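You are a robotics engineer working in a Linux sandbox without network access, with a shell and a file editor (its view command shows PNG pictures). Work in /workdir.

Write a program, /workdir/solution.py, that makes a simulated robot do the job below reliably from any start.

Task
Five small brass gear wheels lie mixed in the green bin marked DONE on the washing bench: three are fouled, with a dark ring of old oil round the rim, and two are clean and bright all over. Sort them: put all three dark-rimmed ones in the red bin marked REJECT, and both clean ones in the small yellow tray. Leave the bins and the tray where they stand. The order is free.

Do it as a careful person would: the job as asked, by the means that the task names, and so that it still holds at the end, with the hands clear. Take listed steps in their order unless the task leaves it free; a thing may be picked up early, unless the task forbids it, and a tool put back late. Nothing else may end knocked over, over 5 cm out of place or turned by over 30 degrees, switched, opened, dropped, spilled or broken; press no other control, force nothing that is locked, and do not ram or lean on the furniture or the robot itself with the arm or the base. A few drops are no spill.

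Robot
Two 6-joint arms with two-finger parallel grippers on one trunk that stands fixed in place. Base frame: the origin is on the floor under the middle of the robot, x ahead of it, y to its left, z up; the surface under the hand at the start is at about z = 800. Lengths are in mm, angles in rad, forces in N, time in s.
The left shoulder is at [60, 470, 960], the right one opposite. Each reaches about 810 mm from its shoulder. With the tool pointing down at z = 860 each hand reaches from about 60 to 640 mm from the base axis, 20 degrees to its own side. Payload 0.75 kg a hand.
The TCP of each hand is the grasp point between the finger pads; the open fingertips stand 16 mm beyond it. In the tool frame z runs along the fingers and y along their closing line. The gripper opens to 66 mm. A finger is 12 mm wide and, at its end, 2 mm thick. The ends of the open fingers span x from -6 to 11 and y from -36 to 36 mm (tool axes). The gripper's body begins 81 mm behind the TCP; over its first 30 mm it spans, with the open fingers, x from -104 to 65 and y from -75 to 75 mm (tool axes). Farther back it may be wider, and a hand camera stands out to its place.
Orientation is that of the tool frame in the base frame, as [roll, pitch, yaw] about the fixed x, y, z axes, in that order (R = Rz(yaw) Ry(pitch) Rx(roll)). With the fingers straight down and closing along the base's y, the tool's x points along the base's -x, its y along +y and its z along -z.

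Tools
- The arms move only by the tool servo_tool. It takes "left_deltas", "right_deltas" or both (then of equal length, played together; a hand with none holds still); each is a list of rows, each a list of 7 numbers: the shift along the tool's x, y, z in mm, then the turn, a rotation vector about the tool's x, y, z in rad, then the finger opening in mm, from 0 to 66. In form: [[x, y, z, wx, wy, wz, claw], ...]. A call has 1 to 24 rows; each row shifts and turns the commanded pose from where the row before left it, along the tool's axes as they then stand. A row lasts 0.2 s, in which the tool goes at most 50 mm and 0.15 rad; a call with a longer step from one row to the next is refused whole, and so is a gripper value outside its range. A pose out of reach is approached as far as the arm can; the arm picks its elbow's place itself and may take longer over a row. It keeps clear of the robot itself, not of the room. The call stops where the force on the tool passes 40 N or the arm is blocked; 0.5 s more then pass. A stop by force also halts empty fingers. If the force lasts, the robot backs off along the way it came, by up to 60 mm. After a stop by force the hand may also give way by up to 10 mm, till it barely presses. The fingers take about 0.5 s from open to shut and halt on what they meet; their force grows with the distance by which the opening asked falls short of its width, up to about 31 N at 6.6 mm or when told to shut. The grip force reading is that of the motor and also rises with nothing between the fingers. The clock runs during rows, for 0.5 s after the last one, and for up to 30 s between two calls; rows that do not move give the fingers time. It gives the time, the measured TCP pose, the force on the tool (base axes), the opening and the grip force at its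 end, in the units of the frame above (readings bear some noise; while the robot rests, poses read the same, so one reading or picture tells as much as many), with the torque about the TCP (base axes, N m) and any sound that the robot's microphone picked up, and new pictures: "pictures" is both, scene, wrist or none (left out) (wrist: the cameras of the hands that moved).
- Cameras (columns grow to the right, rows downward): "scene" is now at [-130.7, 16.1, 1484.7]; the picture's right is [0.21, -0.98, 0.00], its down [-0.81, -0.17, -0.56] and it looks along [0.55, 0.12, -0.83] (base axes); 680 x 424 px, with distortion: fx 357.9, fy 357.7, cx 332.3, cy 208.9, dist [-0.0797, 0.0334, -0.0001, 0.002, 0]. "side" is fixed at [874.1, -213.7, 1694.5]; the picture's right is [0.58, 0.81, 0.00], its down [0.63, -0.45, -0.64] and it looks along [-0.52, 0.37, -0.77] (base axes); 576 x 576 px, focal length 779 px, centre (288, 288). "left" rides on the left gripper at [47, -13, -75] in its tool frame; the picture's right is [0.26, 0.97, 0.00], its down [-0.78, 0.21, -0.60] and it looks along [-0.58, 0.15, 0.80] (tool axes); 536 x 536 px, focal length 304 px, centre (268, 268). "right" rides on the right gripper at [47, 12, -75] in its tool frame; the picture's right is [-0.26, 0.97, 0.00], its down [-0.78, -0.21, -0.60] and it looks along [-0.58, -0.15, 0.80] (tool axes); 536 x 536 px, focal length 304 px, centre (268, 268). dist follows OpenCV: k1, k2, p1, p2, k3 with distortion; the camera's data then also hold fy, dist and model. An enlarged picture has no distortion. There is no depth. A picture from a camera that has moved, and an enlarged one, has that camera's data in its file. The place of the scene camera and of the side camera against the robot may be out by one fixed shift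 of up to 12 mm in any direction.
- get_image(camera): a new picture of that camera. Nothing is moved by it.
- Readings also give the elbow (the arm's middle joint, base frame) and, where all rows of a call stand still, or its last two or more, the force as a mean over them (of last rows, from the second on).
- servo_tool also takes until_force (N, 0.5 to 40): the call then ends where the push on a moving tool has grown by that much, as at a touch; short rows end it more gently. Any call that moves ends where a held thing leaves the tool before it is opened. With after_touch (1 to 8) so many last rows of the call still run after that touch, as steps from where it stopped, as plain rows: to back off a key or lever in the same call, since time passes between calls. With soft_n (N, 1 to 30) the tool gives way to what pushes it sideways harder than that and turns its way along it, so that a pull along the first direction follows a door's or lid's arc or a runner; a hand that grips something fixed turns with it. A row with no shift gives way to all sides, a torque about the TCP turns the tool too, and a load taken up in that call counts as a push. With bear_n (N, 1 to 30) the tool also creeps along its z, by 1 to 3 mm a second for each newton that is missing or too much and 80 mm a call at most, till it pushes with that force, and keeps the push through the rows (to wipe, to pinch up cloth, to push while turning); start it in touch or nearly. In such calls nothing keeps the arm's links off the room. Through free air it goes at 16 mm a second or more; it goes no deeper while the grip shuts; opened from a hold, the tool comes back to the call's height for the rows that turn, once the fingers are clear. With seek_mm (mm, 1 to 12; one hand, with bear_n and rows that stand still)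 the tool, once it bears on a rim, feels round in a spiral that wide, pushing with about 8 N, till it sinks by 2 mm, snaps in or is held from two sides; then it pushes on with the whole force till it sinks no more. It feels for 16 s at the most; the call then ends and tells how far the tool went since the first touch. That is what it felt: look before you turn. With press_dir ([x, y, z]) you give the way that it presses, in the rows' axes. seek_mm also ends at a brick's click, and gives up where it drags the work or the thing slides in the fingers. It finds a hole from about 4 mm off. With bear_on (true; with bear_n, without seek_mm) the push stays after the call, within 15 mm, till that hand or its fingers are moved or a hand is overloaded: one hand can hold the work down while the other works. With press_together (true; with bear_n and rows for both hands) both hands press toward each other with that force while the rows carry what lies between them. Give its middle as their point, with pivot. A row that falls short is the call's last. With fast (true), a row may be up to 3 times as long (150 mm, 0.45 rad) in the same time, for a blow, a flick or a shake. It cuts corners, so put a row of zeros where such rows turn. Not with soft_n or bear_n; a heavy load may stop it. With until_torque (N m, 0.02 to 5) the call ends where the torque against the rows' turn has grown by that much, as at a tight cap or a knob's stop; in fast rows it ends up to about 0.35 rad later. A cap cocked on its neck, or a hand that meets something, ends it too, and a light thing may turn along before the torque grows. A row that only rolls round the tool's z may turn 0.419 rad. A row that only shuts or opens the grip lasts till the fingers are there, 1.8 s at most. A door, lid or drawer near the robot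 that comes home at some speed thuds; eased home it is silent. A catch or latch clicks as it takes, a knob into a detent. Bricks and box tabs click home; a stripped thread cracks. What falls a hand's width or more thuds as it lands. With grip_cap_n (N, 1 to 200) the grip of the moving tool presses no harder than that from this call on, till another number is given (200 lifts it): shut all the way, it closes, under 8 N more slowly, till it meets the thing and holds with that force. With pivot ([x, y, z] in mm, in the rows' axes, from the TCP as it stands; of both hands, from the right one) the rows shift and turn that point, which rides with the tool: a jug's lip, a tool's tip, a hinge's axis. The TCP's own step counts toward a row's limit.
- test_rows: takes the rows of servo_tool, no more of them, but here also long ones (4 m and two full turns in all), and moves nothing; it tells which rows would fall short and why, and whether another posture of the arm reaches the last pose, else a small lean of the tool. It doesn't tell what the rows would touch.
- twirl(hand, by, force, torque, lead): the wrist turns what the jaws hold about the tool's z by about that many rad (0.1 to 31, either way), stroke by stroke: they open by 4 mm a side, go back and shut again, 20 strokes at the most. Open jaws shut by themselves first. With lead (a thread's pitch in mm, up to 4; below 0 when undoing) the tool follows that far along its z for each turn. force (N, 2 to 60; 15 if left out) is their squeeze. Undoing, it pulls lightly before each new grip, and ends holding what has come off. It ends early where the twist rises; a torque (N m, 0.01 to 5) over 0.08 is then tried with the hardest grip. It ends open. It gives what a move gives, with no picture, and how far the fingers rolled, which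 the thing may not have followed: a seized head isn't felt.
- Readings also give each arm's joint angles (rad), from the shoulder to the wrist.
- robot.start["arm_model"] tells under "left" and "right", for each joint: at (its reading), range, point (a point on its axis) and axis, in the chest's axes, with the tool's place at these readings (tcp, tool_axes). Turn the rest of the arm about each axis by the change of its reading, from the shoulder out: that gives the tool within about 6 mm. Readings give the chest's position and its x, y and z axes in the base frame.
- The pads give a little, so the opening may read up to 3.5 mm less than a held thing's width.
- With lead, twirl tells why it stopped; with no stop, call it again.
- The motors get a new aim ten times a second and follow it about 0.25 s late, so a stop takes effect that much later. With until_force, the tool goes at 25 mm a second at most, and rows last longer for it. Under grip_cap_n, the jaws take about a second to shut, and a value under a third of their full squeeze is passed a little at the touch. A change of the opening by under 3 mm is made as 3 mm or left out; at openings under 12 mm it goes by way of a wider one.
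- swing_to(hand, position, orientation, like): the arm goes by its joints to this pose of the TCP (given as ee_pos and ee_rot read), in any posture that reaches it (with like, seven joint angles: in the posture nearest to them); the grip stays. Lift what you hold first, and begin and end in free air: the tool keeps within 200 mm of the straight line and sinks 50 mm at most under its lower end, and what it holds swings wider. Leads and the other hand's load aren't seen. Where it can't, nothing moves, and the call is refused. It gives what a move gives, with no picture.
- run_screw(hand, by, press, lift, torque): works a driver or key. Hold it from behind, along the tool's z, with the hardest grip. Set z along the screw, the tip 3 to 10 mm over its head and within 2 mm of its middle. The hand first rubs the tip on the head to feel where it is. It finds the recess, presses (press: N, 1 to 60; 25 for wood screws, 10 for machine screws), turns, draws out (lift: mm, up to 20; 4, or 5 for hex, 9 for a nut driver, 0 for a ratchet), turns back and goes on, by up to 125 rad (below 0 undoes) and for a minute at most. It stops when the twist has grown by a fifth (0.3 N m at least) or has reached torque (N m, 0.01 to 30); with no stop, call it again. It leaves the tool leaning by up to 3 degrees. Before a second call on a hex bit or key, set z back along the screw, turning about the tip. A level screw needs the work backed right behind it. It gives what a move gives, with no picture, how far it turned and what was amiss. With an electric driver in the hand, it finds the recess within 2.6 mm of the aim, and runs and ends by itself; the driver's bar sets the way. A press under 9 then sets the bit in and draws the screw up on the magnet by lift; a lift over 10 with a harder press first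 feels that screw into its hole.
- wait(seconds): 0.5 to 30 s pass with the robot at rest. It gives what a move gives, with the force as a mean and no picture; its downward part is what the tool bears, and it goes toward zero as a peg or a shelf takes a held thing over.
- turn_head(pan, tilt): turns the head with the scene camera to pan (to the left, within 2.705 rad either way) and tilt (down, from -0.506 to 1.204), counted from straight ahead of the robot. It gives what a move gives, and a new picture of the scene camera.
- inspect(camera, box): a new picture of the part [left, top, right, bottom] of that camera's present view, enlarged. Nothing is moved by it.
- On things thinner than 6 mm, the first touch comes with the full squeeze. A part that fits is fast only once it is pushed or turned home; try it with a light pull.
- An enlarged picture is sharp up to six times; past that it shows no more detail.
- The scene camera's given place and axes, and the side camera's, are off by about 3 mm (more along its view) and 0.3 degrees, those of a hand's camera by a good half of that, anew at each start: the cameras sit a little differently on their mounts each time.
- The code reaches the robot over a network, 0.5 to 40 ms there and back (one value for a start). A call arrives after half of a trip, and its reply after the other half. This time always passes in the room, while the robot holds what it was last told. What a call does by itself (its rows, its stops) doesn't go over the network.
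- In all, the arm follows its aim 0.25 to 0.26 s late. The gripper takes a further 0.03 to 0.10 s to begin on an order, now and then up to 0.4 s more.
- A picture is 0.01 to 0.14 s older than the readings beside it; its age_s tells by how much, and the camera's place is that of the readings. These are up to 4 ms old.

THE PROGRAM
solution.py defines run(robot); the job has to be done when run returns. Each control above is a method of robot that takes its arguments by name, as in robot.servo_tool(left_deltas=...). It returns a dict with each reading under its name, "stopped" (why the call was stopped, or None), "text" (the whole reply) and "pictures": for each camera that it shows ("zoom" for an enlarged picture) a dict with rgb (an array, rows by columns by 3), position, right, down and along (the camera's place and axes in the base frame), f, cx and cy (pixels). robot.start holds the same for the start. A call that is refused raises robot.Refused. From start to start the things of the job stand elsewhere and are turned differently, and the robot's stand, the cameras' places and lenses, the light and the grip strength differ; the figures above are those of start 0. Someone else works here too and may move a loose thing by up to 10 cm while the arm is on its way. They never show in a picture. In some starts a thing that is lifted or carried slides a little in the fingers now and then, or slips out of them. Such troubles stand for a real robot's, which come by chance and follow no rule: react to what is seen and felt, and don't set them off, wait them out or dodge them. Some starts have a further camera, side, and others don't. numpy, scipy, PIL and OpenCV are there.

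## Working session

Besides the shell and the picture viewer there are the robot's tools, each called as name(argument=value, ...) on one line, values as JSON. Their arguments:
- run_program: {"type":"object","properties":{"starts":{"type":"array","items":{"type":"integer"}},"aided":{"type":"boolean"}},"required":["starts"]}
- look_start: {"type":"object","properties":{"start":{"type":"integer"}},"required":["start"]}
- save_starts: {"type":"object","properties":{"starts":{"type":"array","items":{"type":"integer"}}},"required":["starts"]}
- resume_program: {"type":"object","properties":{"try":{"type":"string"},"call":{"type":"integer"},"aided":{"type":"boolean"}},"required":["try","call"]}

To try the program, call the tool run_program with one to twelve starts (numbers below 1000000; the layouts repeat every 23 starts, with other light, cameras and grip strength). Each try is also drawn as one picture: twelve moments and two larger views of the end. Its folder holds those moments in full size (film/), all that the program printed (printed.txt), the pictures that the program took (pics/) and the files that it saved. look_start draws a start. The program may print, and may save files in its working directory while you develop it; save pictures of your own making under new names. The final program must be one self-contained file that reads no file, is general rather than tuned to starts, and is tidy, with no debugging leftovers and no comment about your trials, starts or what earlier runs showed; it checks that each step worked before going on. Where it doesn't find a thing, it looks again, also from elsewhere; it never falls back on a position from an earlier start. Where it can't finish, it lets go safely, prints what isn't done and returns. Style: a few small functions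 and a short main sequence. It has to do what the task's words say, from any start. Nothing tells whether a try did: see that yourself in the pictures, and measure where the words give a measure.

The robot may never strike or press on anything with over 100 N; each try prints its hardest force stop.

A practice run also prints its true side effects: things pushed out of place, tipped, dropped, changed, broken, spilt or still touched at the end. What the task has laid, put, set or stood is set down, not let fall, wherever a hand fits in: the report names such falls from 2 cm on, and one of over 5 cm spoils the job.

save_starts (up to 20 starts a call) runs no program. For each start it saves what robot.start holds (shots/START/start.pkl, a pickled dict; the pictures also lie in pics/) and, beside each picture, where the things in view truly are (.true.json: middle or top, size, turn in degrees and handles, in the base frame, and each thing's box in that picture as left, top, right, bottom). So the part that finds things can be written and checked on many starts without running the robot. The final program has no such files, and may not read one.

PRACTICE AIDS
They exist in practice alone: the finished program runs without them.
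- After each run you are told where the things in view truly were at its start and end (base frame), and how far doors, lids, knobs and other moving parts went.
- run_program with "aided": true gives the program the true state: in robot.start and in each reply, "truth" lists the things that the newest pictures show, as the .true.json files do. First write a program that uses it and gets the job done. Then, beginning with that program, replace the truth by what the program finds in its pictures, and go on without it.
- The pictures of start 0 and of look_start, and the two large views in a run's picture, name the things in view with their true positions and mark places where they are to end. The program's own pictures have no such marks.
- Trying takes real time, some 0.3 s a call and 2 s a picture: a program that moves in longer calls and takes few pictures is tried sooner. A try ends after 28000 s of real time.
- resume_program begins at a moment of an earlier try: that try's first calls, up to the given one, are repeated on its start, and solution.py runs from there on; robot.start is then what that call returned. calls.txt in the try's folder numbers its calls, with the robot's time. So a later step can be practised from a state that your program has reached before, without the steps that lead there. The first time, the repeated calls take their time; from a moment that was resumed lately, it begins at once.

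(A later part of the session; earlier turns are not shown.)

run_program(starts=[241,242,243,244,245,246,247,248,249,250,251,252])

```text
start 241: the program ran to its end; ended at 292 s after 165 calls; force stops 0; side effects: none; picture: runs/035_start241/film.png
truly, at the start (base frame, mm): oily pinion middle [405.0, 91.0, 812.0], turned 90.0 degrees; inspection reject bin top [434.0, 398.0, 804.0], turned -7.0 degrees; oily pinion middle [355.0, 121.0, 812.0], turned 90.0 degrees; oily pinion middle [455.0, 61.0, 812.0], turned 90.0 degrees; brass pinion middle [355.0, 61.0, 812.0], turned 90.0 degrees; first kit tray top [466.0, -147.0, 803.0], turned -162.0 degrees; brass pinion middle [455.0, 121.0, 812.0], turned 90.0 degrees; parts bin middle [405.0, 91.0, 845.0], turned -90.0 degrees; kit tray middle [466.0, -147.0, 820.0], turned -163.0 degrees; ultrasonic cleaner power switch middle [636.0, 80.0, 957.0], turned to 0.0 degrees (shut 0.0, open 90.0); wash button middle [642.0, 195.0, 962.0], slid to -0.0 (shut 0.0, open 4.0); drying cabinet door middle [578.0, -311.0, 1000.0], turned to 0.0 degrees (shut 0.0, open 110.0); parts bin middle [434.0, 398.0, 835.0], turned -7.0 degrees; wash time dial middle [636.0, 140.0, 882.0], turned to 0.0 degrees (shut 0.0, open 60.0); washing bench first drawer middle [448.0, 120.0, 676.0], slid to 0.0 (shut 0.0, open 331.0)
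truly, at the end (base frame, mm): oily pinion middle [425.0, 358.0, 812.0], turned 175.0 degrees; inspection reject bin top [432.0, 398.0, 804.0], turned -6.0 degrees; oily pinion middle [430.0, 407.0, 812.0], turned 67.0 degrees; oily pinion middle [419.0, 471.0, 812.0], turned -125.0 degrees; brass pinion middle [449.0, -154.0, 811.0], turned 23.0 degrees; first kit tray top [466.0, -147.0, 803.0], turned -162.0 degrees; brass pinion middle [493.0, -148.0, 811.0], turned -111.0 degrees; drying heat dial middle [586.0, -555.0, 1025.0], turned to 0.0 degrees (shut 0.0, open 120.0); parts bin middle [432.0, 398.0, 835.0], turned -6.0 degrees; drying cabinet power switch middle [586.0, -665.0, 1025.0], turned to 0.0 degrees (shut 0.0, open 90.0); sponge middle [380.0, -880.0, 816.0]; side panel middle [455.0, 890.0, 815.0], turned -90.0 degrees
truly, parts that move: ultrasonic cleaner power switch turns from 0 (shut) to 90 (open) degrees: 0 at the start, 0 to 0 on the way, 0 at the end; wash button slides from 0 (shut) to 4 (open) mm: -0 at the start, -0 to -0 on the way, -0 at the end; drying cabinet door turns from 0 (shut) to 110 (open) degrees: 0 at the start, 0 to 0 on the way, 0 at the end; wash time dial turns from 0 (shut) to 60 (open) degrees: 0 at the start, 0 to 0 on the way, 0 at the end; washing bench first drawer slides from 0 (shut) to 331 (open) mm: 0 at the start, 0 to 0 on the way, 0 at the end; drying heat dial turns from 0 (shut) to 120 (open) degrees: 0 at the start, 0 to 0 on the way, 0 at the end; drying cabinet power switch turns from 0 (shut) to 90 (open) degrees: 0 at the start, 0 to 0 on the way, 0 at the end; cleaner lid turns from 0 (shut) to 100 (open) degrees: -0 at the start, -0 to -0 on the way, -0 at the end
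Done: 3 of 3 fouled gears are in the red box.
Done: 2 of 2 clean gears are in the yellow box.

start 242: the program ran to its end; ended at 216 s after 147 calls; force stops 0; side effects: none; picture: runs/035_start242/film.png
truly, at the start (base frame, mm): oily pinion middle [455.0, 154.0, 812.0], turned 90.0 degrees; inspection reject bin top [411.0, 397.0, 804.0], turned 113.0 degrees; oily pinion middle [405.0, 184.0, 812.0], turned 90.0 degrees; oily pinion middle [505.0, 124.0, 812.0], turned 90.0 degrees; brass pinion middle [405.0, 124.0, 812.0], turned 90.0 degrees; first kit tray top [364.0, -48.0, 803.0], turned 67.0 degrees; brass pinion middle [505.0, 184.0, 812.0], turned 90.0 degrees; drying heat dial middle [636.0, -555.0, 1025.0], turned to 0.0 degrees (shut 0.0, open 120.0); parts bin middle [411.0, 397.0, 835.0], turned 113.0 degrees; drying cabinet door middle [628.0, -311.0, 1000.0], turned to 0.0 degrees (shut 0.0, open 110.0); parts bin middle [455.0, 154.0, 845.0], turned -90.0 degrees; drying cabinet power switch middle [636.0, -665.0, 1025.0], turned to 0.0 degrees (shut 0.0, open 90.0); wash button middle [692.0, 195.0, 962.0], slid to -0.0 (shut 0.0, open 4.0); cleaner lid middle [738.0, 390.0, 953.0], turned to -0.0 degrees (shut 0.0, open 100.0); wash time dial middle [686.0, 140.0, 882.0], turned to 0.0 degrees (shut 0.0, open 60.0); ultrasonic cleaner power switch middle [686.0, 80.0, 957.0], turned to 0.0 degrees (shut 0.0, open 90.0)
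truly, at the end (base frame, mm): oily pinion middle [403.0, 403.0, 812.0], turned 47.0 degrees; inspection reject bin top [411.0, 397.0, 804.0], turned 113.0 degrees; oily pinion middle [352.0, 377.0, 812.0], turned 44.0 degrees; oily pinion middle [455.0, 395.0, 812.0], turned 88.0 degrees; brass pinion middle [379.0, -62.0, 811.0], turned 114.0 degrees; first kit tray top [364.0, -45.0, 803.0], turned 67.0 degrees; brass pinion middle [347.0, -28.0, 811.0], turned 2.0 degrees; parts bin middle [411.0, 397.0, 835.0], turned 113.0 degrees; drying heat dial middle [636.0, -555.0, 1025.0], turned to 0.0 degrees (shut 0.0, open 120.0); drying cabinet power switch middle [636.0, -665.0, 1025.0], turned to 0.0 degrees (shut 0.0, open 90.0); sponge middle [430.0, -880.0, 816.0]
truly, parts that move: drying heat dial turns from 0 (shut) to 120 (open) degrees: 0 at the start, 0 to 0 on the way, 0 at the end; drying cabinet door turns from 0 (shut) to 110 (open) degrees: 0 at the start, 0 to 0 on the way, 0 at the end; drying cabinet power switch turns from 0 (shut) to 90 (open) degrees: 0 at the start, 0 to 0 on the way, 0 at the end; wash button slides from 0 (shut) to 4 (open) mm: -0 at the start, -0 to -0 on the way, -0 at the end; cleaner lid turns from 0 (shut) to 100 (open) degrees: -0 at the start, -0 to -0 on the way, -0 at the end; wash time dial turns from 0 (shut) to 60 (open) degrees: 0 at the start, 0 to 0 on the way, 0 at the end; ultrasonic cleaner power switch turns from 0 (shut) to 90 (open) degrees: 0 at the start, 0 to 0 on the way, 0 at the end; washing bench second drawer slides from 0 (shut) to 331 (open) mm: 0 at the start, 0 to 0 on the way, 0 at the end
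Trouble: the clean gear isn't seen where it was set down.
Trouble: the clean gear isn't seen where it was set down.
Done: 3 of 3 fouled gears are in the red box.
Done: 2 of 2 clean gears are in the yellow box.

start 243: the program ran to its end; ended at 448 s after 262 calls; force stops 0; side effects: none; picture: runs/035_start243/film.png
truly, at the start (base frame, mm): oily pinion middle [505.0, -64.0, 812.0], turned 90.0 degrees; inspection reject bin top [460.0, 202.0, 804.0], turned -15.0 degrees; oily pinion middle [455.0, -34.0, 812.0], turned 90.0 degrees; oily pinion middle [555.0, -94.0, 812.0], turned 90.0 degrees; brass pinion middle [455.0, -94.0, 812.0], turned 90.0 degrees; first kit tray top [525.0, -343.0, 803.0], turned 156.0 degrees; brass pinion middle [555.0, -34.0, 812.0], turned 90.0 degrees; kit tray middle [525.0, -343.0, 820.0], turned 154.0 degrees; parts bin middle [505.0, -64.0, 845.0], turned -90.0 degrees; parts bin middle [460.0, 202.0, 835.0], turned -15.0 degrees; drying cabinet door middle [678.0, -261.0, 1000.0], turned to 0.0 degrees (shut 0.0, open 110.0)
truly, at the end (base frame, mm): oily pinion middle [464.0, 198.0, 812.0], turned 76.0 degrees; inspection reject bin top [459.0, 202.0, 804.0], turned -15.0 degrees; oily pinion middle [423.0, 154.0, 812.0], turned 80.0 degrees; oily pinion middle [453.0, 239.0, 812.0], turned -152.0 degrees; brass pinion middle [528.0, -331.0, 811.0], turned 76.0 degrees; first kit tray top [525.0, -343.0, 803.0], turned 156.0 degrees; brass pinion middle [514.0, -372.0, 811.0], turned -89.0 degrees; sponge middle [480.0, -830.0, 816.0]
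truly, parts that move: drying cabinet door turns from 0 (shut) to 110 (open) degrees: 0 at the start, 0 to 0 on the way, 0 at the end; ultrasonic cleaner power switch turns from 0 (shut) to 90 (open) degrees: 0 at the start, 0 to 0 on the way, 0 at the end; washing bench first drawer slides from 0 (shut) to 331 (open) mm: 0 at the start, 0 to 0 on the way, 0 at the end; wash time dial turns from 0 (shut) to 60 (open) degrees: 0 at the start, 0 to 0 on the way, 0 at the end; wash button slides from 0 (shut) to 4 (open) mm: -0 at the start, -0 to -0 on the way, -0 at the end; drying heat dial turns from 0 (shut) to 120 (open) degrees: 0 at the start, 0 to 0 on the way, 0 at the end; drying cabinet power switch turns from 0 (shut) to 90 (open) degrees: 0 at the start, 0 to 0 on the way, 0 at the end; washing bench second drawer slides from 0 (shut) to 331 (open) mm: 0 at the start, 0 to 0 on the way, 0 at the end
Trouble: the fouled gear has moved.
Done: 3 of 3 fouled gears are in the red box.
Done: 2 of 2 clean gears are in the yellow box.

start 244: the program ran to its end; ended at 217 s after 141 calls; force stops 0; side effects: none; picture: runs/035_start244/film.png
truly, at the start (base frame, mm): oily pinion middle [455.0, 163.0, 812.0], turned 90.0 degrees; inspection reject bin top [475.0, 436.0, 804.0], turned -153.0 degrees; oily pinion middle [405.0, 193.0, 812.0], turned 90.0 degrees; oily pinion middle [505.0, 133.0, 812.0], turned 90.0 degrees; brass pinion middle [405.0, 133.0, 812.0], turned 90.0 degrees; first kit tray top [363.0, -49.0, 803.0], turned 126.0 degrees; brass pinion middle [505.0, 193.0, 812.0], turned 90.0 degrees; kit tray middle [363.0, -49.0, 820.0], turned 124.0 degrees; parts bin middle [455.0, 163.0, 845.0], turned -90.0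 degrees; parts bin middle [475.0, 436.0, 835.0], turned -153.0 degrees; wash button middle [692.0, 195.0, 962.0], slid to -0.0 (shut 0.0, open 4.0); ultrasonic cleaner power switch middle [686.0, 80.0, 957.0], turned to 0.0 degrees (shut 0.0, open 90.0); washing bench first drawer middle [498.0, 120.0, 676.0], slid to 0.0 (shut 0.0, open 331.0)
truly, at the end (base frame, mm): oily pinion middle [451.0, 463.0, 812.0], turned 113.0 degrees; inspection reject bin top [474.0, 436.0, 804.0], turned -153.0 degrees; oily pinion middle [474.0, 424.0, 812.0], turned 144.0 degrees; oily pinion middle [476.0, 493.0, 812.0], turned 180.0 degrees; brass pinion middle [346.0, -42.0, 811.0], turned 85.0 degrees; first kit tray top [361.0, -47.0, 803.0], turned 125.0 degrees; brass pinion middle [379.0, -70.0, 811.0], turned -23.0 degrees; parts bin middle [474.0, 436.0, 835.0], turned -153.0 degrees; sponge middle [430.0, -880.0, 816.0]; drying cabinet power switch middle [636.0, -665.0, 1025.0], turned to 0.0 degrees (shut 0.0, open 90.0); drying heat dial middle [636.0, -555.0, 1025.0], turned to 0.0 degrees (shut 0.0, open 120.0)
truly, parts that move: wash button slides from 0 (shut) to 4 (open) mm: -0 at the start, -0 to -0 on the way, -0 at the end; ultrasonic cleaner power switch turns from 0 (shut) to 90 (open) degrees: 0 at the start, 0 to 0 on the way, 0 at the end; washing bench first drawer slides from 0 (shut) to 331 (open) mm: 0 at the start, 0 to 0 on the way, 0 at the end; drying cabinet power switch turns from 0 (shut) to 90 (open) degrees: 0 at the start, 0 to 0 on the way, 0 at the end; drying heat dial turns from 0 (shut) to 120 (open) degrees: 0 at the start, 0 to 0 on the way, 0 at the end; wash time dial turns from 0 (shut) to 60 (open) degrees: 0 at the start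, 0 to 0 on the way, 0 at the end; cleaner lid turns from 0 (shut) to 100 (open) degrees: -0 at the start, -0 to -0 on the way, -0 at the end; drying cabinet door turns from 0 (shut) to 110 (open) degrees: 0 at the start, 0 to 0 on the way, 0 at the end
Done: 3 of 3 fouled gears are in the red box.
Done: 2 of 2 clean gears are in the yellow box.

start 245: the program ran to its end; ended at 218 s after 131 calls; force stops 0; side effects: none; picture: runs/035_start245/film.png
truly, at the start (base frame, mm): oily pinion middle [455.0, -151.0, 812.0], turned 90.0 degrees; inspection reject bin top [399.0, 107.0, 804.0], turned 129.0 degrees; oily pinion middle [405.0, -121.0, 812.0], turned 90.0 degrees; oily pinion middle [505.0, -181.0, 812.0], turned 90.0 degrees; brass pinion middle [405.0, -181.0, 812.0], turned 90.0 degrees; first kit tray top [449.0, -411.0, 803.0], turned 107.0 degrees; brass pinion middle [505.0, -121.0, 812.0], turned 90.0 degrees; parts bin middle [399.0, 107.0, 835.0], turned 129.0 degrees; parts bin middle [455.0, -151.0, 845.0], turned -90.0 degrees; drying cabinet door middle [628.0, -311.0, 1000.0], turned to 0.0 degrees (shut 0.0, open 110.0); kit tray middle [449.0, -411.0, 820.0], turned 105.0 degrees; ultrasonic cleaner power switch middle [686.0, 80.0, 957.0], turned to 0.0 degrees (shut 0.0, open 90.0); drying heat dial middle [637.0, -555.0, 1025.0], turned to 0.0 degrees (shut 0.0, open 120.0); washing bench first drawer middle [498.0, 120.0, 676.0], slid to 0.0 (shut 0.0, open 331.0)
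truly, at the end (base frame, mm): oily pinion middle [345.0, 103.0, 812.0], turned 49.0 degrees; inspection reject bin top [381.0, 102.0, 804.0], turned 127.0 degrees; oily pinion middle [342.0, 68.0, 812.0], turned 19.0 degrees; oily pinion middle [400.0, 145.0, 812.0], turned -155.0 degrees; brass pinion middle [451.0, -426.0, 811.0], turned 122.0 degrees; first kit tray top [449.0, -411.0, 803.0], turned 107.0 degrees; brass pinion middle [436.0, -380.0, 811.0], turned 130.0 degrees; kit tray middle [449.0, -411.0, 820.0], turned 105.0 degrees; sponge middle [430.0, -880.0, 816.0]; drying heat dial middle [637.0, -555.0, 1025.0], turned to 0.0 degrees (shut 0.0, open 120.0); drying cabinet power switch middle [636.0, -665.0, 1025.0], turned to 0.0 degrees (shut 0.0, open 90.0)
truly, parts that move: drying cabinet door turns from 0 (shut) to 110 (open) degrees: 0 at the start, 0 to 0 on the way, 0 at the end; ultrasonic cleaner power switch turns from 0 (shut) to 90 (open) degrees: 0 at the start, 0 to 0 on the way, 0 at the end; drying heat dial turns from 0 (shut) to 120 (open) degrees: 0 at the start, 0 to 0 on the way, 0 at the end; washing bench first drawer slides from 0 (shut) to 331 (open) mm: 0 at the start, 0 to 0 on the way, 0 at the end; drying cabinet power switch turns from 0 (shut) to 90 (open) degrees: 0 at the start, 0 to 0 on the way, 0 at the end; wash time dial turns from 0 (shut) to 60 (open) degrees: 0 at the start, 0 to 0 on the way, 0 at the end; washing bench second drawer slides from 0 (shut) to 331 (open) mm: 0 at the start, 0 to 0 on the way, 0 at the end; wash button slides from 0 (shut) to 4 (open) mm: -0 at the start, -0 to -0 on the way, -0 at the end
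Done: 3 of 3 fouled gears are in the red box.
Done: 2 of 2 clean gears are in the yellow box.

start 246: the program ran to its end; ended at 196 s after 127 calls; force stops 0; side effects: none; picture: runs/035_start246/film.png
truly, at the start (base frame, mm): oily pinion middle [455.0, -214.0, 812.0], turned 90.0 degrees; inspection reject bin top [399.0, 73.0, 804.0], turned 44.0 degrees; oily pinion middle [405.0, -184.0, 812.0], turned 90.0 degrees; oily pinion middle [505.0, -244.0, 812.0], turned 90.0 degrees; brass pinion middle [405.0, -244.0, 812.0], turned 90.0 degrees; first kit tray top [502.0, -508.0, 803.0], turned 180.0 degrees; brass pinion middle [505.0, -184.0, 812.0], turned 90.0 degrees; parts bin middle [399.0, 73.0, 835.0], turned 44.0 degrees; parts bin middle [455.0, -214.0, 845.0], turned -90.0 degrees; drying cabinet door middle [628.0, -361.0, 1000.0], turned to 0.0 degrees (shut 0.0, open 110.0); ultrasonic cleaner power switch middle [686.0, 30.0, 957.0], turned to 0.0 degrees (shut 0.0, open 90.0); wash button middle [692.0, 145.0, 962.0], slid to -0.0 (shut 0.0, open 4.0); washing bench first drawer middle [498.0, 70.0, 676.0], slid to 0.0 (shut 0.0, open 331.0); wash time dial middle [686.0, 90.0, 882.0], turned to 0.0 degrees (shut 0.0, open 60.0)
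truly, at the end (base frame, mm): oily pinion middle [389.0, 73.0, 812.0], turned 18.0 degrees; inspection reject bin top [396.0, 72.0, 804.0], turned 44.0 degrees; oily pinion middle [428.0, 35.0, 812.0], turned 21.0 degrees; oily pinion middle [357.0, 112.0, 812.0], turned -162.0 degrees; brass pinion middle [483.0, -500.0, 811.0], turned 50.0 degrees; first kit tray top [502.0, -508.0, 803.0], turned 180.0 degrees; brass pinion middle [515.0, -523.0, 811.0], turned -20.0 degrees; kit tray middle [502.0, -508.0, 820.0], turned 178.0 degrees; drying heat dial middle [636.0, -605.0, 1025.0], turned to 0.0 degrees (shut 0.0, open 120.0); drying cabinet power switch middle [636.0, -715.0, 1025.0], turned to 0.0 degrees (shut 0.0, open 90.0); side panel middle [505.0, 840.0, 815.0], turned -90.0 degrees
truly, parts that move: drying cabinet door turns from 0 (shut) to 110 (open) degrees: 0 at the start, 0 to 0 on the way, 0 at the end; ultrasonic cleaner power switch turns from 0 (shut) to 90 (open) degrees: 0 at the start, 0 to 0 on the way, 0 at the end; wash button slides from 0 (shut) to 4 (open) mm: -0 at the start, -0 to -0 on the way, -0 at the end; washing bench first drawer slides from 0 (shut) to 331 (open) mm: 0 at the start, 0 to 0 on the way, 0 at the end; wash time dial turns from 0 (shut) to 60 (open) degrees: 0 at the start, 0 to 0 on the way, 0 at the end; drying heat dial turns from 0 (shut) to 120 (open) degrees: 0 at the start, 0 to 0 on the way, 0 at the end; drying cabinet power switch turns from 0 (shut) to 90 (open) degrees: 0 at the start, 0 to 0 on the way, 0 at the end; cleaner lid turns from 0 (shut) to 100 (open) degrees: -0 at the start, -0 to -0 on the way, -0 at the end
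Done: 3 of 3 fouled gears are in the red box.
Done: 2 of 2 clean gears are in the yellow box.

start 247: the program ran to its end; ended at 242 s after 165 calls; force stops 0; side effects: none; picture: runs/035_start247/film.png
truly, at the start (base frame, mm): oily pinion middle [455.0, -218.0, 812.0], turned 90.0 degrees; inspection reject bin top [431.0, 55.0, 804.0], turned -164.0 degrees; oily pinion middle [405.0, -188.0, 812.0], turned 90.0 degrees; oily pinion middle [505.0, -248.0, 812.0], turned 90.0 degrees; brass pinion middle [405.0, -248.0, 812.0], turned 90.0 degrees; first kit tray top [516.0, -458.0, 803.0], turned 113.0 degrees; brass pinion middle [505.0, -188.0, 812.0], turned 90.0 degrees; parts bin middle [431.0, 55.0, 835.0], turned -164.0 degrees; drying cabinet door middle [628.0, -361.0, 1000.0], turned to 0.0 degrees (shut 0.0, open 110.0); drying heat dial middle [636.0, -605.0, 1025.0], turned to 0.0 degrees (shut 0.0, open 120.0); kit tray middle [516.0, -458.0, 820.0], turned 111.0 degrees; parts bin middle [455.0, -218.0, 845.0], turned -90.0 degrees; ultrasonic cleaner power switch middle [686.0, 30.0, 957.0], turned to 0.0 degrees (shut 0.0, open 90.0); wash button middle [692.0, 145.0, 962.0], slid to -0.0 (shut 0.0, open 4.0); washing bench first drawer middle [498.0, 70.0, 676.0], slid to 0.0 (shut 0.0, open 331.0); wash time dial middle [686.0, 90.0, 882.0], turned to 0.0 degrees (shut 0.0, open 60.0)
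truly, at the end (base frame, mm): oily pinion middle [432.0, -4.0, 812.0], turned 13.0 degrees; inspection reject bin top [422.0, 50.0, 804.0], turned -161.0 degrees; oily pinion middle [394.0, 44.0, 812.0], turned -9.0 degrees; oily pinion middle [432.0, 60.0, 812.0], turned -176.0 degrees; brass pinion middle [481.0, -454.0, 811.0], turned 38.0 degrees; first kit tray top [509.0, -463.0, 803.0], turned 108.0 degrees; brass pinion middle [503.0, -481.0, 819.0], turned 167.0 degrees; kit tray middle [509.0, -463.0, 820.0], turned 107.0 degrees; drying heat dial middle [636.0, -605.0, 1025.0], turned to 0.0 degrees (shut 0.0, open 120.0); drying cabinet power switch middle [636.0, -715.0, 1025.0], turned to 0.0 degrees (shut 0.0, open 90.0); side panel middle [505.0, 840.0, 815.0], turned -90.0 degrees
truly, parts that move: drying cabinet door turns from 0 (shut) to 110 (open) degrees: 0 at the start, 0 to 0 on the way, 0 at the end; drying heat dial turns from 0 (shut) to 120 (open) degrees: 0 at the start, 0 to 0 on the way, 0 at the end; ultrasonic cleaner power switch turns from 0 (shut) to 90 (open) degrees: 0 at the start, 0 to 0 on the way, 0 at the end; wash button slides from 0 (shut) to 4 (open) mm: -0 at the start, -0 to -0 on the way, -0 at the end; washing bench first drawer slides from 0 (shut) to 331 (open) mm: 0 at the start, 0 to 0 on the way, 0 at the end; wash time dial turns from 0 (shut) to 60 (open) degrees: 0 at the start, 0 to 0 on the way, 0 at the end; drying cabinet power switch turns from 0 (shut) to 90 (open) degrees: 0 at the start, 0 to 0 on the way, 0 at the end; washing bench second drawer slides from 0 (shut) to 331 (open) mm: 0 at the start, 0 to 0 on the way, 0 at the end
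Trouble: the red box isn't where it was.
Done: 3 of 3 fouled gears are in the red box.
Done: 2 of 2 clean gears are in the yellow box.

start 248: the program ran to its end; ended at 362 s after 217 calls; force stops 0; side effects: none; picture: runs/035_start248/film.png
truly, at the start (base frame, mm): oily pinion middle [505.0, -102.0, 812.0], turned 90.0 degrees; inspection reject bin top [430.0, 150.0, 804.0], turned -180.0 degrees; oily pinion middle [455.0, -72.0, 812.0], turned 90.0 degrees; oily pinion middle [555.0, -132.0, 812.0], turned 90.0 degrees; brass pinion middle [455.0, -132.0, 812.0], turned 90.0 degrees; first kit tray top [516.0, -381.0, 803.0], turned 146.0 degrees; brass pinion middle [555.0, -72.0, 812.0], turned 90.0 degrees; parts bin middle [430.0, 150.0, 835.0], turned -180.0 degrees; drying cabinet door middle [678.0, -311.0, 1000.0], turned to 0.0 degrees (shut 0.0, open 110.0); kit tray middle [516.0, -381.0, 820.0], turned 144.0 degrees; parts bin middle [505.0, -102.0, 845.0], turned -90.0 degrees; drying heat dial middle [686.0, -555.0, 1025.0], turned to 0.0 degrees (shut 0.0, open 120.0)
truly, at the end (base frame, mm): oily pinion middle [416.0, 112.0, 812.0], turned -28.0 degrees; inspection reject bin top [429.0, 151.0, 804.0], turned -180.0 degrees; oily pinion middle [422.0, 166.0, 812.0], turned 86.0 degrees; oily pinion middle [432.0, 215.0, 812.0], turned 130.0 degrees; brass pinion middle [506.0, -400.0, 811.0], turned 147.0 degrees; first kit tray top [516.0, -381.0, 803.0], turned 146.0 degrees; brass pinion middle [521.0, -366.0, 811.0], turned 82.0 degrees; kit tray middle [516.0, -381.0, 820.0], turned 144.0 degrees; sponge middle [480.0, -880.0, 816.0]
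truly, parts that move: drying cabinet door turns from 0 (shut) to 110 (open) degrees: 0 at the start, 0 to 0 on the way, 0 at the end; drying heat dial turns from 0 (shut) to 120 (open) degrees: 0 at the start, 0 to 0 on the way, 0 at the end; ultrasonic cleaner power switch turns from 0 (shut) to 90 (open) degrees: 0 at the start, 0 to 0 on the way, 0 at the end; wash time dial turns from 0 (shut) to 60 (open) degrees: 0 at the start, 0 to 0 on the way, 0 at the end; washing bench first drawer slides from 0 (shut) to 331 (open) mm: 0 at the start, 0 to 0 on the way, 0 at the end; wash button slides from 0 (shut) to 4 (open) mm: -0 at the start, -0 to -0 on the way, -0 at the end; washing bench second drawer slides from 0 (shut) to 331 (open) mm: 0 at the start, 0 to 0 on the way, 0 at the end; cleaner lid turns from 0 (shut) to 100 (open) degrees: -0 at the start, -0 to -0 on the way, -0 at the end
Trouble: the clean gear has moved.
Trouble: the gear slipped out of the right hand.
Done: 3 of 3 fouled gears are in the red box.
Done: 2 of 2 clean gears are in the yellow box.

start 249: the program ran to its end; ended at 270 s after 171 calls; force stops 0; side effects: none; picture: runs/035_start249/film.png
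truly, at the start (base frame, mm): oily pinion middle [405.0, -201.0, 812.0], turned 90.0 degrees; inspection reject bin top [396.0, 15.0, 804.0], turned 99.0 degrees; oily pinion middle [355.0, -171.0, 812.0], turned 90.0 degrees; oily pinion middle [455.0, -231.0, 812.0], turned 90.0 degrees; brass pinion middle [355.0, -231.0, 812.0], turned 90.0 degrees; first kit tray top [472.0, -487.0, 803.0], turned -166.0 degrees; brass pinion middle [455.0, -171.0, 812.0], turned 90.0 degrees; drying cabinet door middle [578.0, -311.0, 1000.0], turned to 0.0 degrees (shut 0.0, open 110.0); drying heat dial middle [586.0, -555.0, 1025.0], turned to 0.0 degrees (shut 0.0, open 120.0); kit tray middle [472.0, -487.0, 820.0], turned -167.0 degrees; cleaner lid middle [688.0, 390.0, 953.0], turned to -0.0 degrees (shut 0.0, open 100.0); drying cabinet power switch middle [586.0, -665.0, 1025.0], turned to 0.0 degrees (shut 0.0, open 90.0); parts bin middle [405.0, -201.0, 845.0], turned -90.0 degrees; wash button middle [642.0, 195.0, 962.0], slid to -0.0 (shut 0.0, open 4.0)
truly, at the end (base frame, mm): oily pinion middle [337.0, 0.0, 812.0], turned 45.0 degrees; inspection reject bin top [396.0, 15.0, 804.0], turned 99.0 degrees; oily pinion middle [379.0, 8.0, 812.0], turned 68.0 degrees; oily pinion middle [442.0, 29.0, 812.0], turned 174.0 degrees; brass pinion middle [440.0, -476.0, 811.0], turned -18.0 degrees; first kit tray top [462.0, -486.0, 803.0], turned -167.0 degrees; brass pinion middle [478.0, -500.0, 811.0], turned -17.0 degrees; kit tray middle [462.0, -486.0, 820.0], turned -168.0 degrees; drying heat dial middle [586.0, -555.0, 1025.0], turned to 0.0 degrees (shut 0.0, open 120.0); drying cabinet power switch middle [586.0, -665.0, 1025.0], turned to 0.0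 degrees (shut 0.0, open 90.0); sponge middle [380.0, -880.0, 816.0]; side panel middle [455.0, 890.0, 815.0], turned -90.0 degrees
truly, parts that move: drying cabinet door turns from 0 (shut) to 110 (open) degrees: 0 at the start, 0 to 0 on the way, 0 at the end; drying heat dial turns from 0 (shut) to 120 (open) degrees: 0 at the start, 0 to 0 on the way, 0 at the end; cleaner lid turns from 0 (shut) to 100 (open) degrees: -0 at the start, -0 to -0 on the way, -0 at the end; drying cabinet power switch turns from 0 (shut) to 90 (open) degrees: 0 at the start, 0 to 0 on the way, 0 at the end; wash button slides from 0 (shut) to 4 (open) mm: -0 at the start, -0 to -0 on the way, -0 at the end; ultrasonic cleaner power switch turns from 0 (shut) to 90 (open) degrees: 0 at the start, 0 to 0 on the way, 0 at the end; washing bench first drawer slides from 0 (shut) to 331 (open) mm: 0 at the start, 0 to 0 on the way, 0 at the end; wash time dial turns from 0 (shut) to 60 (open) degrees: 0 at the start, 0 to 0 on the way, 0 at the end
Trouble: the gear slipped out of the right hand.
Trouble: the right hand missed the gear.
Done: 3 of 3 fouled gears are in the red box.
Done: 2 of 2 clean gears are in the yellow box.

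start 250: the program ran to its end; ended at 441 s after 260 calls; force stops 0; side effects: none; picture: runs/035_start250/film.png
truly, at the start (base frame, mm): oily pinion middle [455.0, 62.0, 812.0], turned 90.0 degrees; inspection reject bin top [470.0, 293.0, 804.0], turned 72.0 degrees; oily pinion middle [405.0, 92.0, 812.0], turned 90.0 degrees; oily pinion middle [505.0, 32.0, 812.0], turned 90.0 degrees; brass pinion middle [405.0, 32.0, 812.0], turned 90.0 degrees; first kit tray top [420.0, -158.0, 803.0], turned -180.0 degrees; brass pinion middle [505.0, 92.0, 812.0], turned 90.0 degrees; parts bin middle [470.0, 293.0, 835.0], turned 72.0 degrees; kit tray middle [420.0, -158.0, 820.0], turned 179.0 degrees; parts bin middle [455.0, 62.0, 845.0], turned -90.0 degrees; wash button middle [692.0, 195.0, 962.0], slid to -0.0 (shut 0.0, open 4.0); ultrasonic cleaner power switch middle [686.0, 80.0, 957.0], turned to 0.0 degrees (shut 0.0, open 90.0); wash time dial middle [686.0, 140.0, 882.0], turned to 0.0 degrees (shut 0.0, open 60.0); cleaner lid middle [738.0, 390.0, 953.0], turned to -0.0 degrees (shut 0.0, open 100.0); washing bench first drawer middle [498.0, 120.0, 676.0], slid to 0.0 (shut 0.0, open 331.0); drying cabinet door middle [628.0, -311.0, 1000.0], turned to 0.0 degrees (shut 0.0, open 110.0)
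truly, at the end (base frame, mm): oily pinion middle [459.0, 272.0, 812.0], turned 15.0 degrees; inspection reject bin top [470.0, 293.0, 804.0], turned 72.0 degrees; oily pinion middle [474.0, 315.0, 812.0], turned 57.0 degrees; oily pinion middle [423.0, 306.0, 812.0], turned 127.0 degrees; brass pinion middle [410.0, -144.0, 811.0], turned 77.0 degrees; first kit tray top [420.0, -158.0, 803.0], turned -180.0 degrees; brass pinion middle [445.0, -170.0, 811.0], turned 43.0 degrees; drying heat dial middle [636.0, -555.0, 1025.0], turned to 0.0 degrees (shut 0.0, open 120.0); drying cabinet power switch middle [636.0, -665.0, 1025.0], turned to 0.0 degrees (shut 0.0, open 90.0); sponge middle [430.0, -880.0, 816.0]
truly, parts that move: wash button slides from 0 (shut) to 4 (open) mm: -0 at the start, -0 to -0 on the way, -0 at the end; ultrasonic cleaner power switch turns from 0 (shut) to 90 (open) degrees: 0 at the start, 0 to 0 on the way, 0 at the end; wash time dial turns from 0 (shut) to 60 (open) degrees: 0 at the start, 0 to 0 on the way, 0 at the end; cleaner lid turns from 0 (shut) to 100 (open) degrees: -0 at the start, -0 to -0 on the way, -0 at the end; washing bench first drawer slides from 0 (shut) to 331 (open) mm: 0 at the start, 0 to 0 on the way, 0 at the end; drying cabinet door turns from 0 (shut) to 110 (open) degrees: 0 at the start, 0 to 0 on the way, 0 at the end; drying heat dial turns from 0 (shut) to 120 (open) degrees: 0 at the start, 0 to 0 on the way, 0 at the end; drying cabinet power switch turns from 0 (shut) to 90 (open) degrees: 0 at the start, 0 to 0 on the way, 0 at the end
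Trouble: the left hand missed the gear.
Trouble: the gear slipped out of the right hand.
Trouble: the gear slipped out of the right hand.
Done: 3 of 3 fouled gears are in the red box.
Done: 2 of 2 clean gears are in the yellow box.

start 251: the program ran to its end; ended at 268 s after 159 calls; force stops 0; side effects: none; picture: runs/035_start251/film.png
truly, at the start (base frame, mm): oily pinion middle [405.0, -88.0, 812.0], turned 90.0 degrees; inspection reject bin top [373.0, 165.0, 804.0], turned -85.0 degrees; oily pinion middle [355.0, -58.0, 812.0], turned 90.0 degrees; oily pinion middle [455.0, -118.0, 812.0], turned 90.0 degrees; brass pinion middle [355.0, -118.0, 812.0], turned 90.0 degrees; first kit tray top [446.0, -269.0, 803.0], turned -103.0 degrees; brass pinion middle [455.0, -58.0, 812.0], turned 90.0 degrees; drying cabinet door middle [578.0, -261.0, 1000.0], turned to 0.0 degrees (shut 0.0, open 110.0); kit tray middle [446.0, -269.0, 820.0], turned -105.0 degrees; parts bin middle [373.0, 165.0, 835.0], turned -85.0 degrees; parts bin middle [405.0, -88.0, 845.0], turned -90.0 degrees; drying heat dial middle [586.0, -505.0, 1025.0], turned to 0.0 degrees (shut 0.0, open 120.0); ultrasonic cleaner power switch middle [636.0, 130.0, 957.0], turned to 0.0 degrees (shut 0.0, open 90.0); wash time dial middle [636.0, 190.0, 882.0], turned to 0.0 degrees (shut 0.0, open 60.0); wash button middle [642.0, 245.0, 962.0], slid to -0.0 (shut 0.0, open 4.0); washing bench first drawer middle [448.0, 170.0, 676.0], slid to 0.0 (shut 0.0, open 331.0)
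truly, at the end (base frame, mm): oily pinion middle [323.0, 172.0, 812.0], turned 144.0 degrees; inspection reject bin top [373.0, 165.0, 804.0], turned -86.0 degrees; oily pinion middle [369.0, 163.0, 812.0], turned 96.0 degrees; oily pinion middle [411.0, 167.0, 812.0], turned 139.0 degrees; brass pinion middle [445.0, -301.0, 811.0], turned 71.0 degrees; first kit tray top [435.0, -269.0, 803.0], turned -98.0 degrees; brass pinion middle [420.0, -233.0, 811.0], turned 150.0 degrees; drying cabinet power switch middle [586.0, -615.0, 1025.0], turned to 0.0 degrees (shut 0.0, open 90.0); sponge middle [380.0, -830.0, 816.0]; drying heat dial middle [586.0, -505.0, 1025.0], turned to 0.0 degrees (shut 0.0, open 120.0)
truly, parts that move: drying cabinet door turns from 0 (shut) to 110 (open) degrees: 0 at the start, 0 to 0 on the way, 0 at the end; drying heat dial turns from 0 (shut) to 120 (open) degrees: 0 at the start, 0 to 0 on the way, 0 at the end; ultrasonic cleaner power switch turns from 0 (shut) to 90 (open) degrees: 0 at the start, 0 to 0 on the way, 0 at the end; wash time dial turns from 0 (shut) to 60 (open) degrees: 0 at the start, 0 to 0 on the way, 0 at the end; wash button slides from 0 (shut) to 4 (open) mm: -0 at the start, -0 to -0 on the way, -0 at the end; washing bench first drawer slides from 0 (shut) to 331 (open) mm: 0 at the start, 0 to 0 on the way, 0 at the end; washing bench second drawer slides from 0 (shut) to 331 (open) mm: 0 at the start, 0 to 0 on the way, 0 at the end; drying cabinet power switch turns from 0 (shut) to 90 (open) degrees: 0 at the start, 0 to 0 on the way, 0 at the end
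Trouble: the gear slipped out of the left hand.
Trouble: the gear slipped out of the right hand.
Done: 3 of 3 fouled gears are in the red box.
Done: 2 of 2 clean gears are in the yellow box.

start 252: the program ran to its end; ended at 383 s after 222 calls; force stops 0; side effects: none; picture: runs/035_start252/film.png
truly, at the start (base frame, mm): oily pinion middle [455.0, 129.0, 812.0], turned 90.0 degrees; inspection reject bin top [400.0, 361.0, 804.0], turned -87.0 degrees; oily pinion middle [405.0, 159.0, 812.0], turned 90.0 degrees; oily pinion middle [505.0, 99.0, 812.0], turned 90.0 degrees; brass pinion middle [405.0, 99.0, 812.0], turned 90.0 degrees; first kit tray top [557.0, -57.0, 803.0], turned 113.0 degrees; brass pinion middle [505.0, 159.0, 812.0], turned 90.0 degrees; parts bin middle [400.0, 361.0, 835.0], turned -87.0 degrees; parts bin middle [455.0, 129.0, 845.0], turned -90.0 degrees; kit tray middle [557.0, -57.0, 820.0], turned 112.0 degrees; wash button middle [692.0, 195.0, 962.0], slid to -0.0 (shut 0.0, open 4.0); drying cabinet door middle [628.0, -311.0, 1000.0], turned to 0.0 degrees (shut 0.0, open 110.0); ultrasonic cleaner power switch middle [686.0, 80.0, 957.0], turned to 0.0 degrees (shut 0.0, open 90.0)
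truly, at the end (base frame, mm): oily pinion middle [341.0, 358.0, 812.0], turned 97.0 degrees; inspection reject bin top [399.0, 361.0, 804.0], turned -87.0 degrees; oily pinion middle [392.0, 365.0, 812.0], turned 91.0 degrees; oily pinion middle [444.0, 361.0, 812.0], turned 147.0 degrees; brass pinion middle [528.0, -64.0, 811.0], turned -113.0 degrees; first kit tray top [556.0, -58.0, 803.0], turned 113.0 degrees; brass pinion middle [576.0, -74.0, 811.0], turned 151.0 degrees; parts bin middle [399.0, 361.0, 835.0], turned -87.0 degrees; drying heat dial middle [636.0, -555.0, 1025.0], turned to 0.0 degrees (shut 0.0, open 120.0); drying cabinet power switch middle [636.0, -665.0, 1025.0], turned to 0.0 degrees (shut 0.0, open 90.0); sponge middle [430.0, -880.0, 816.0]
truly, parts that move: wash button slides from 0 (shut) to 4 (open) mm: -0 at the start, -0 to -0 on the way, -0 at the end; drying cabinet door turns from 0 (shut) to 110 (open) degrees: 0 at the start, 0 to 0 on the way, 0 at the end; ultrasonic cleaner power switch turns from 0 (shut) to 90 (open) degrees: 0 at the start, 0 to 0 on the way, 0 at the end; drying heat dial turns from 0 (shut) to 120 (open) degrees: 0 at the start, 0 to 0 on the way, 0 at the end; drying cabinet power switch turns from 0 (shut) to 90 (open) degrees: 0 at the start, 0 to 0 on the way, 0 at the end; wash time dial turns from 0 (shut) to 60 (open) degrees: 0 at the start, 0 to 0 on the way, 0 at the end; washing bench first drawer slides from 0 (shut) to 331 (open) mm: 0 at the start, 0 to 0 on the way, 0 at the end; cleaner lid turns from 0 (shut) to 100 (open) degrees: -0 at the start, -0 to -0 on the way, -0 at the end
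Trouble: the left hand missed the gear.
Trouble: the clean gear isn't seen where it was set down.
Done: 3 of 3 fouled gears are in the red box.
Done: 2 of 2 clean gears are in the yellow box.
```

```bash
cd /workdir && cat > /tmp/chk.py <<'EOF'
import numpy as np
D={241:((434,398,-7),(432,398,-6),[(425,358),(430,407),(419,471)],(466,-147,-162),(466,-147,-162),[(449,-154),(493,-148)]),
242:((411,397,113),(411,397,113),[(403,403),(352,377),(455,395)],(364,-48,67),(364,-45,67),[(379,-62),(347,-28)]),
243:((460,202,-15),(459,202,-15),[(464,198),(423,154),(453,239)],(525,-343,156),(525,-343,156),[(528,-331),(514,-372)]),
244:((475,436,-153),(474,436,-153),[(451,463),(474,424),(476,493)],(363,-49,126),(361,-47,125),[(346,-42),(379,-70)]),
245:((399,107,129),(381,102,127),[(345,103),(342,68),(400,145)],(449,-411,107),(449,-411,107),[(451,-426),(436,-380)]),
246:((399,73,44),(396,72,44),[(389,73),(428,35),(357,112)],(502,-508,180),(502,-508,180),[(483,-500),(515,-523)]),
247:((431,55,-164),(422,50,-161),[(432,-4),(394,44),(432,60)],(516,-458,113),(509,-463,108),[(481,-454),(503,-481)]),
248:((430,150,-180),(429,151,-180),[(416,112),(422,166),(432,215)],(516,-381,146),(516,-381,146),[(506,-400),(521,-366)]),
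249:((396,15,99),(396,15,99),[(337,0),(379,8),(442,29)],(472,-487,-166),(462,-486,-167),[(440,-476),(478,-500)]),
250:((470,293,72),(470,293,72),[(459,272),(474,315),(423,306)],(420,-158,-180),(420,-158,-180),[(410,-144),(445,-170)]),
251:((373,165,-85),(373,165,-86),[(323,172),(369,163),(411,167)],(446,-269,-103),(435,-269,-98),[(445,-301),(420,-233)]),
252:((400,361,-87),(399,361,-87),[(341,358),(392,365),(444,361)],(557,-57,113),(556,-58,113),[(528,-64),(576,-74)])}
def loc(b,g):
    a=np.radians(b[2]);R=np.array([[np.cos(a),-np.sin(a)],[np.sin(a),np.cos(a)]]);return (np.array(g)-b[:2])@R
for s,(r0,r1,fg,y0,y1,cg) in D.items():
    print(s,'red moved %.0f'%np.hypot(*np.subtract(r1,r0)[:2]),'margin',(np.array([70,100])-abs(loc(r1,fg))).min().round(),
     '| tray moved %.0f'%np.hypot(*np.subtract(y1,y0)[:2]),'margin',(55-abs(loc(y1,cg))).min().round())
EOF
python3 /tmp/chk.py; ls runs/035_start247 runs/035_start247/film; ls runs/035_start247/pics | tail -20
```

```text
241 red moved 2 margin 29.0 | tray moved 0 margin 30.0
242 red moved 0 margin 38.0 | tray moved 3 margin 33.0
243 red moved 1 margin 44.0 | tray moved 0 margin 24.0
244 red moved 1 margin 42.0 | tray moved 3 margin 26.0
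245 red moved 19 margin 47.0 | tray moved 0 margin 22.0
246 red moved 3 margin 44.0 | tray moved 0 margin 36.0
247 red moved 10 margin 42.0 | tray moved 9 margin 31.0
248 red moved 1 margin 36.0 | tray moved 0 margin 34.0
249 red moved 0 margin 39.0 | tray moved 10 margin 36.0
250 red moved 0 margin 47.0 | tray moved 0 margin 30.0
251 red moved 0 margin 51.0 | tray moved 11 margin 21.0
252 red moved 1 margin 42.0 | tray moved 1 margin 27.0
runs/035_start247:
calls.txt
film
film.png
pics
printed.txt
solution.py

runs/035_start247/film:
00_0s.png
01_19s.png
02_32s.png
03_64s.png
04_81s.png
05_96s.png
06_116s.png
07_132s.png
08_162s.png
09_197s.png
10_215s.png
11_242s.png
162_right.json
162_right.png
165_right.json
165_right.png
173_right.json
173_right.png
175_scene.json
175_scene.png
176_zoom.json
176_zoom.png
177_zoom.json
177_zoom.png
178_zoom.json
178_zoom.png
180_right.json
180_right.png
183_left.json
183_left.png
187_right.json
187_right.png
```

View /workdir/runs/035_start247/film.png

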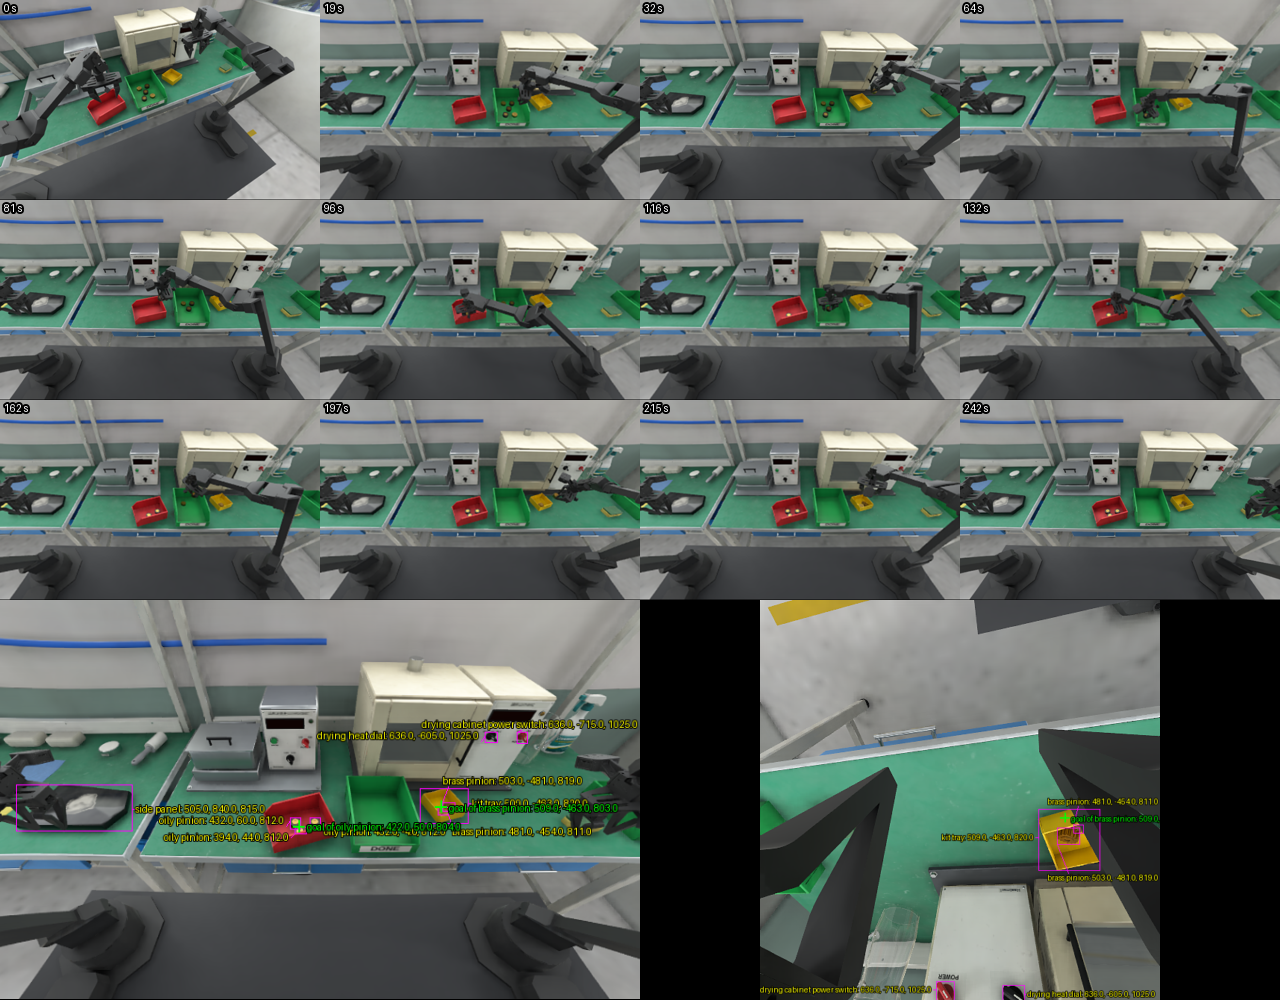

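```bash
cd /workdir && ls runs/035_start247/pics | grep png | tr '\n' ' '; head -70 runs/035_start247/calls.txt | cut -c1-150
```

```text
000_left.png 000_right.png 000_scene.png 000_side.png 004_scene.png 005_zoom.png 006_zoom.png 007_zoom.png 010_right.png 012_right.png 018_right.png 023_scene.png 024_right.png 027_right.png 033_right.png 037_right.png 040_right.png 045_right.png 050_scene.png 051_right.png 053_scene.png 054_right.png 056_scene.png 057_right.png 059_right.png 063_scene.png 064_right.png 066_right.png 076_right.png 079_right.png 081_right.png 087_right.png 092_scene.png 093_right.png 095_right.png 104_right.png 107_right.png 109_right.png 111_right.png 113_right.png 118_right.png 120_right.png 125_right.png 130_scene.png 131_right.png 134_right.png 143_right.png 145_right.png 148_right.png 153_right.png 158_scene.png 159_right.png 161_scene.png 162_right.png 165_right.png 173_right.png 175_scene.png 176_zoom.png 177_zoom.png 178_zoom.png 180_right.png 183_left.png 187_right.png 1 4.2 s servo_tool
2 5.8 s servo_tool
3 7.1 s turn_head
4 7.5 s inspect
5 8.1 s inspect
6 8.4 s inspect
7 18.7 s servo_tool
8 18.7 s get_image
9 21.3 s servo_tool
10 21.4 s get_image
11 22.3 s servo_tool
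12 23.7 s servo_tool
13 24.4 s servo_tool
14 25.1 s servo_tool
15 25.2 s get_image
16 26.6 s servo_tool
17 29.4 s servo_tool
18 31.3 s servo_tool
19 32.3 s turn_head
20 32.5 s get_image
21 34.1 s servo_tool
22 36.1 s servo_tool
23 36.1 s get_image
24 37.8 s servo_tool
25 38.9 s servo_tool
26 41.2 s servo_tool
27 42.5 s servo_tool
28 42.6 s get_image
29 52.9 s servo_tool
30 56.4 s servo_tool
31 56.5 s get_image
32 59.2 s servo_tool
33 59.2 s get_image
34 60.1 s servo_tool
35 61.5 s servo_tool
36 62.2 s servo_tool
37 63.0 s servo_tool
38 63.0 s get_image
39 64.4 s servo_tool
40 67.1 s servo_tool
41 69.1 s servo_tool
42 70.1 s turn_head
43 70.4 s get_image
44 74.5 s servo_tool
45 75.5 s turn_head
46 75.8 s get_image
47 80.1 s servo_tool
48 81.1 s turn_head
49 81.3 s get_image
50 83.9 s servo_tool
51 83.9 s get_image
52 86.3 s servo_tool
53 89.8 s servo_tool
54 90.8 s turn_head
55 91.0 s get_image
56 93.6 s servo_tool
57 93.6 s get_image
58 94.6 s servo_tool
59 96.1 s servo_tool
60 96.8 s servo_tool
61 97.6 s servo_tool
62 98.9 s servo_tool
63 101.3 s servo_tool
64 102.6 s servo_tool
65 102.6 s get_image
66 110.0 s servo_tool
67 110.1 s get_image
68 112.8 s servo_tool
69 112.8 s get_image
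70 113.8 s servo_tool
```

View /workdir/runs/035_start247/pics/180_right.png

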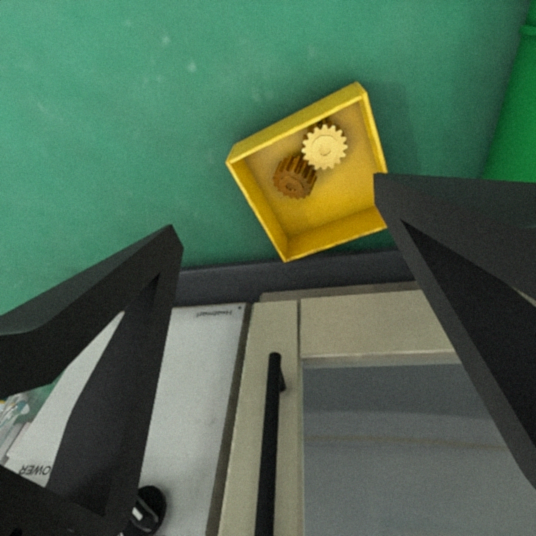

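```bash
cd /workdir && python3 -c "
from PIL import Image
n=['024_right','027_right','033_right','159_right','162_right','165_right','173_right','180_right']
W=Image.new('RGB',(4*400,2*400))
for i,k in enumerate(n):
    W.paste(Image.open(f'runs/035_start247/pics/{k}.png').resize((400,400)),((i%4)*400,(i//4)*400))
W.save('pics/a.png')"; sed -n '128,165p' runs/035_start247/calls.txt | tr '\n' ';'
```

```text
128 186.3 s get_image;129 187.7 s servo_tool;130 189.0 s servo_tool;131 189.7 s servo_tool;132 190.5 s servo_tool;133 190.5 s get_image;134 191.9 s servo_tool;135 194.6 s servo_tool;136 196.9 s servo_tool;137 197.9 s turn_head;138 198.0 s get_image;139 202.1 s servo_tool;140 203.2 s turn_head;141 203.3 s get_image;142 205.0 s servo_tool;143 207.0 s servo_tool;144 207.0 s get_image;145 208.7 s servo_tool;146 209.4 s servo_tool;147 210.2 s servo_tool;148 211.5 s servo_tool;149 213.8 s servo_tool;150 215.2 s servo_tool;151 215.2 s get_image;152 220.3 s servo_tool;153 221.3 s turn_head;154 221.9 s inspect;155 222.3 s inspect;156 222.8 s inspect;157 225.4 s servo_tool;158 225.4 s get_image;159 227.8 s servo_tool;160 231.5 s servo_tool;161 231.6 s get_image;162 235.8 s servo_tool;163 238.5 s servo_tool;164 238.5 s get_image;165 241.6 s servo_tool;
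```

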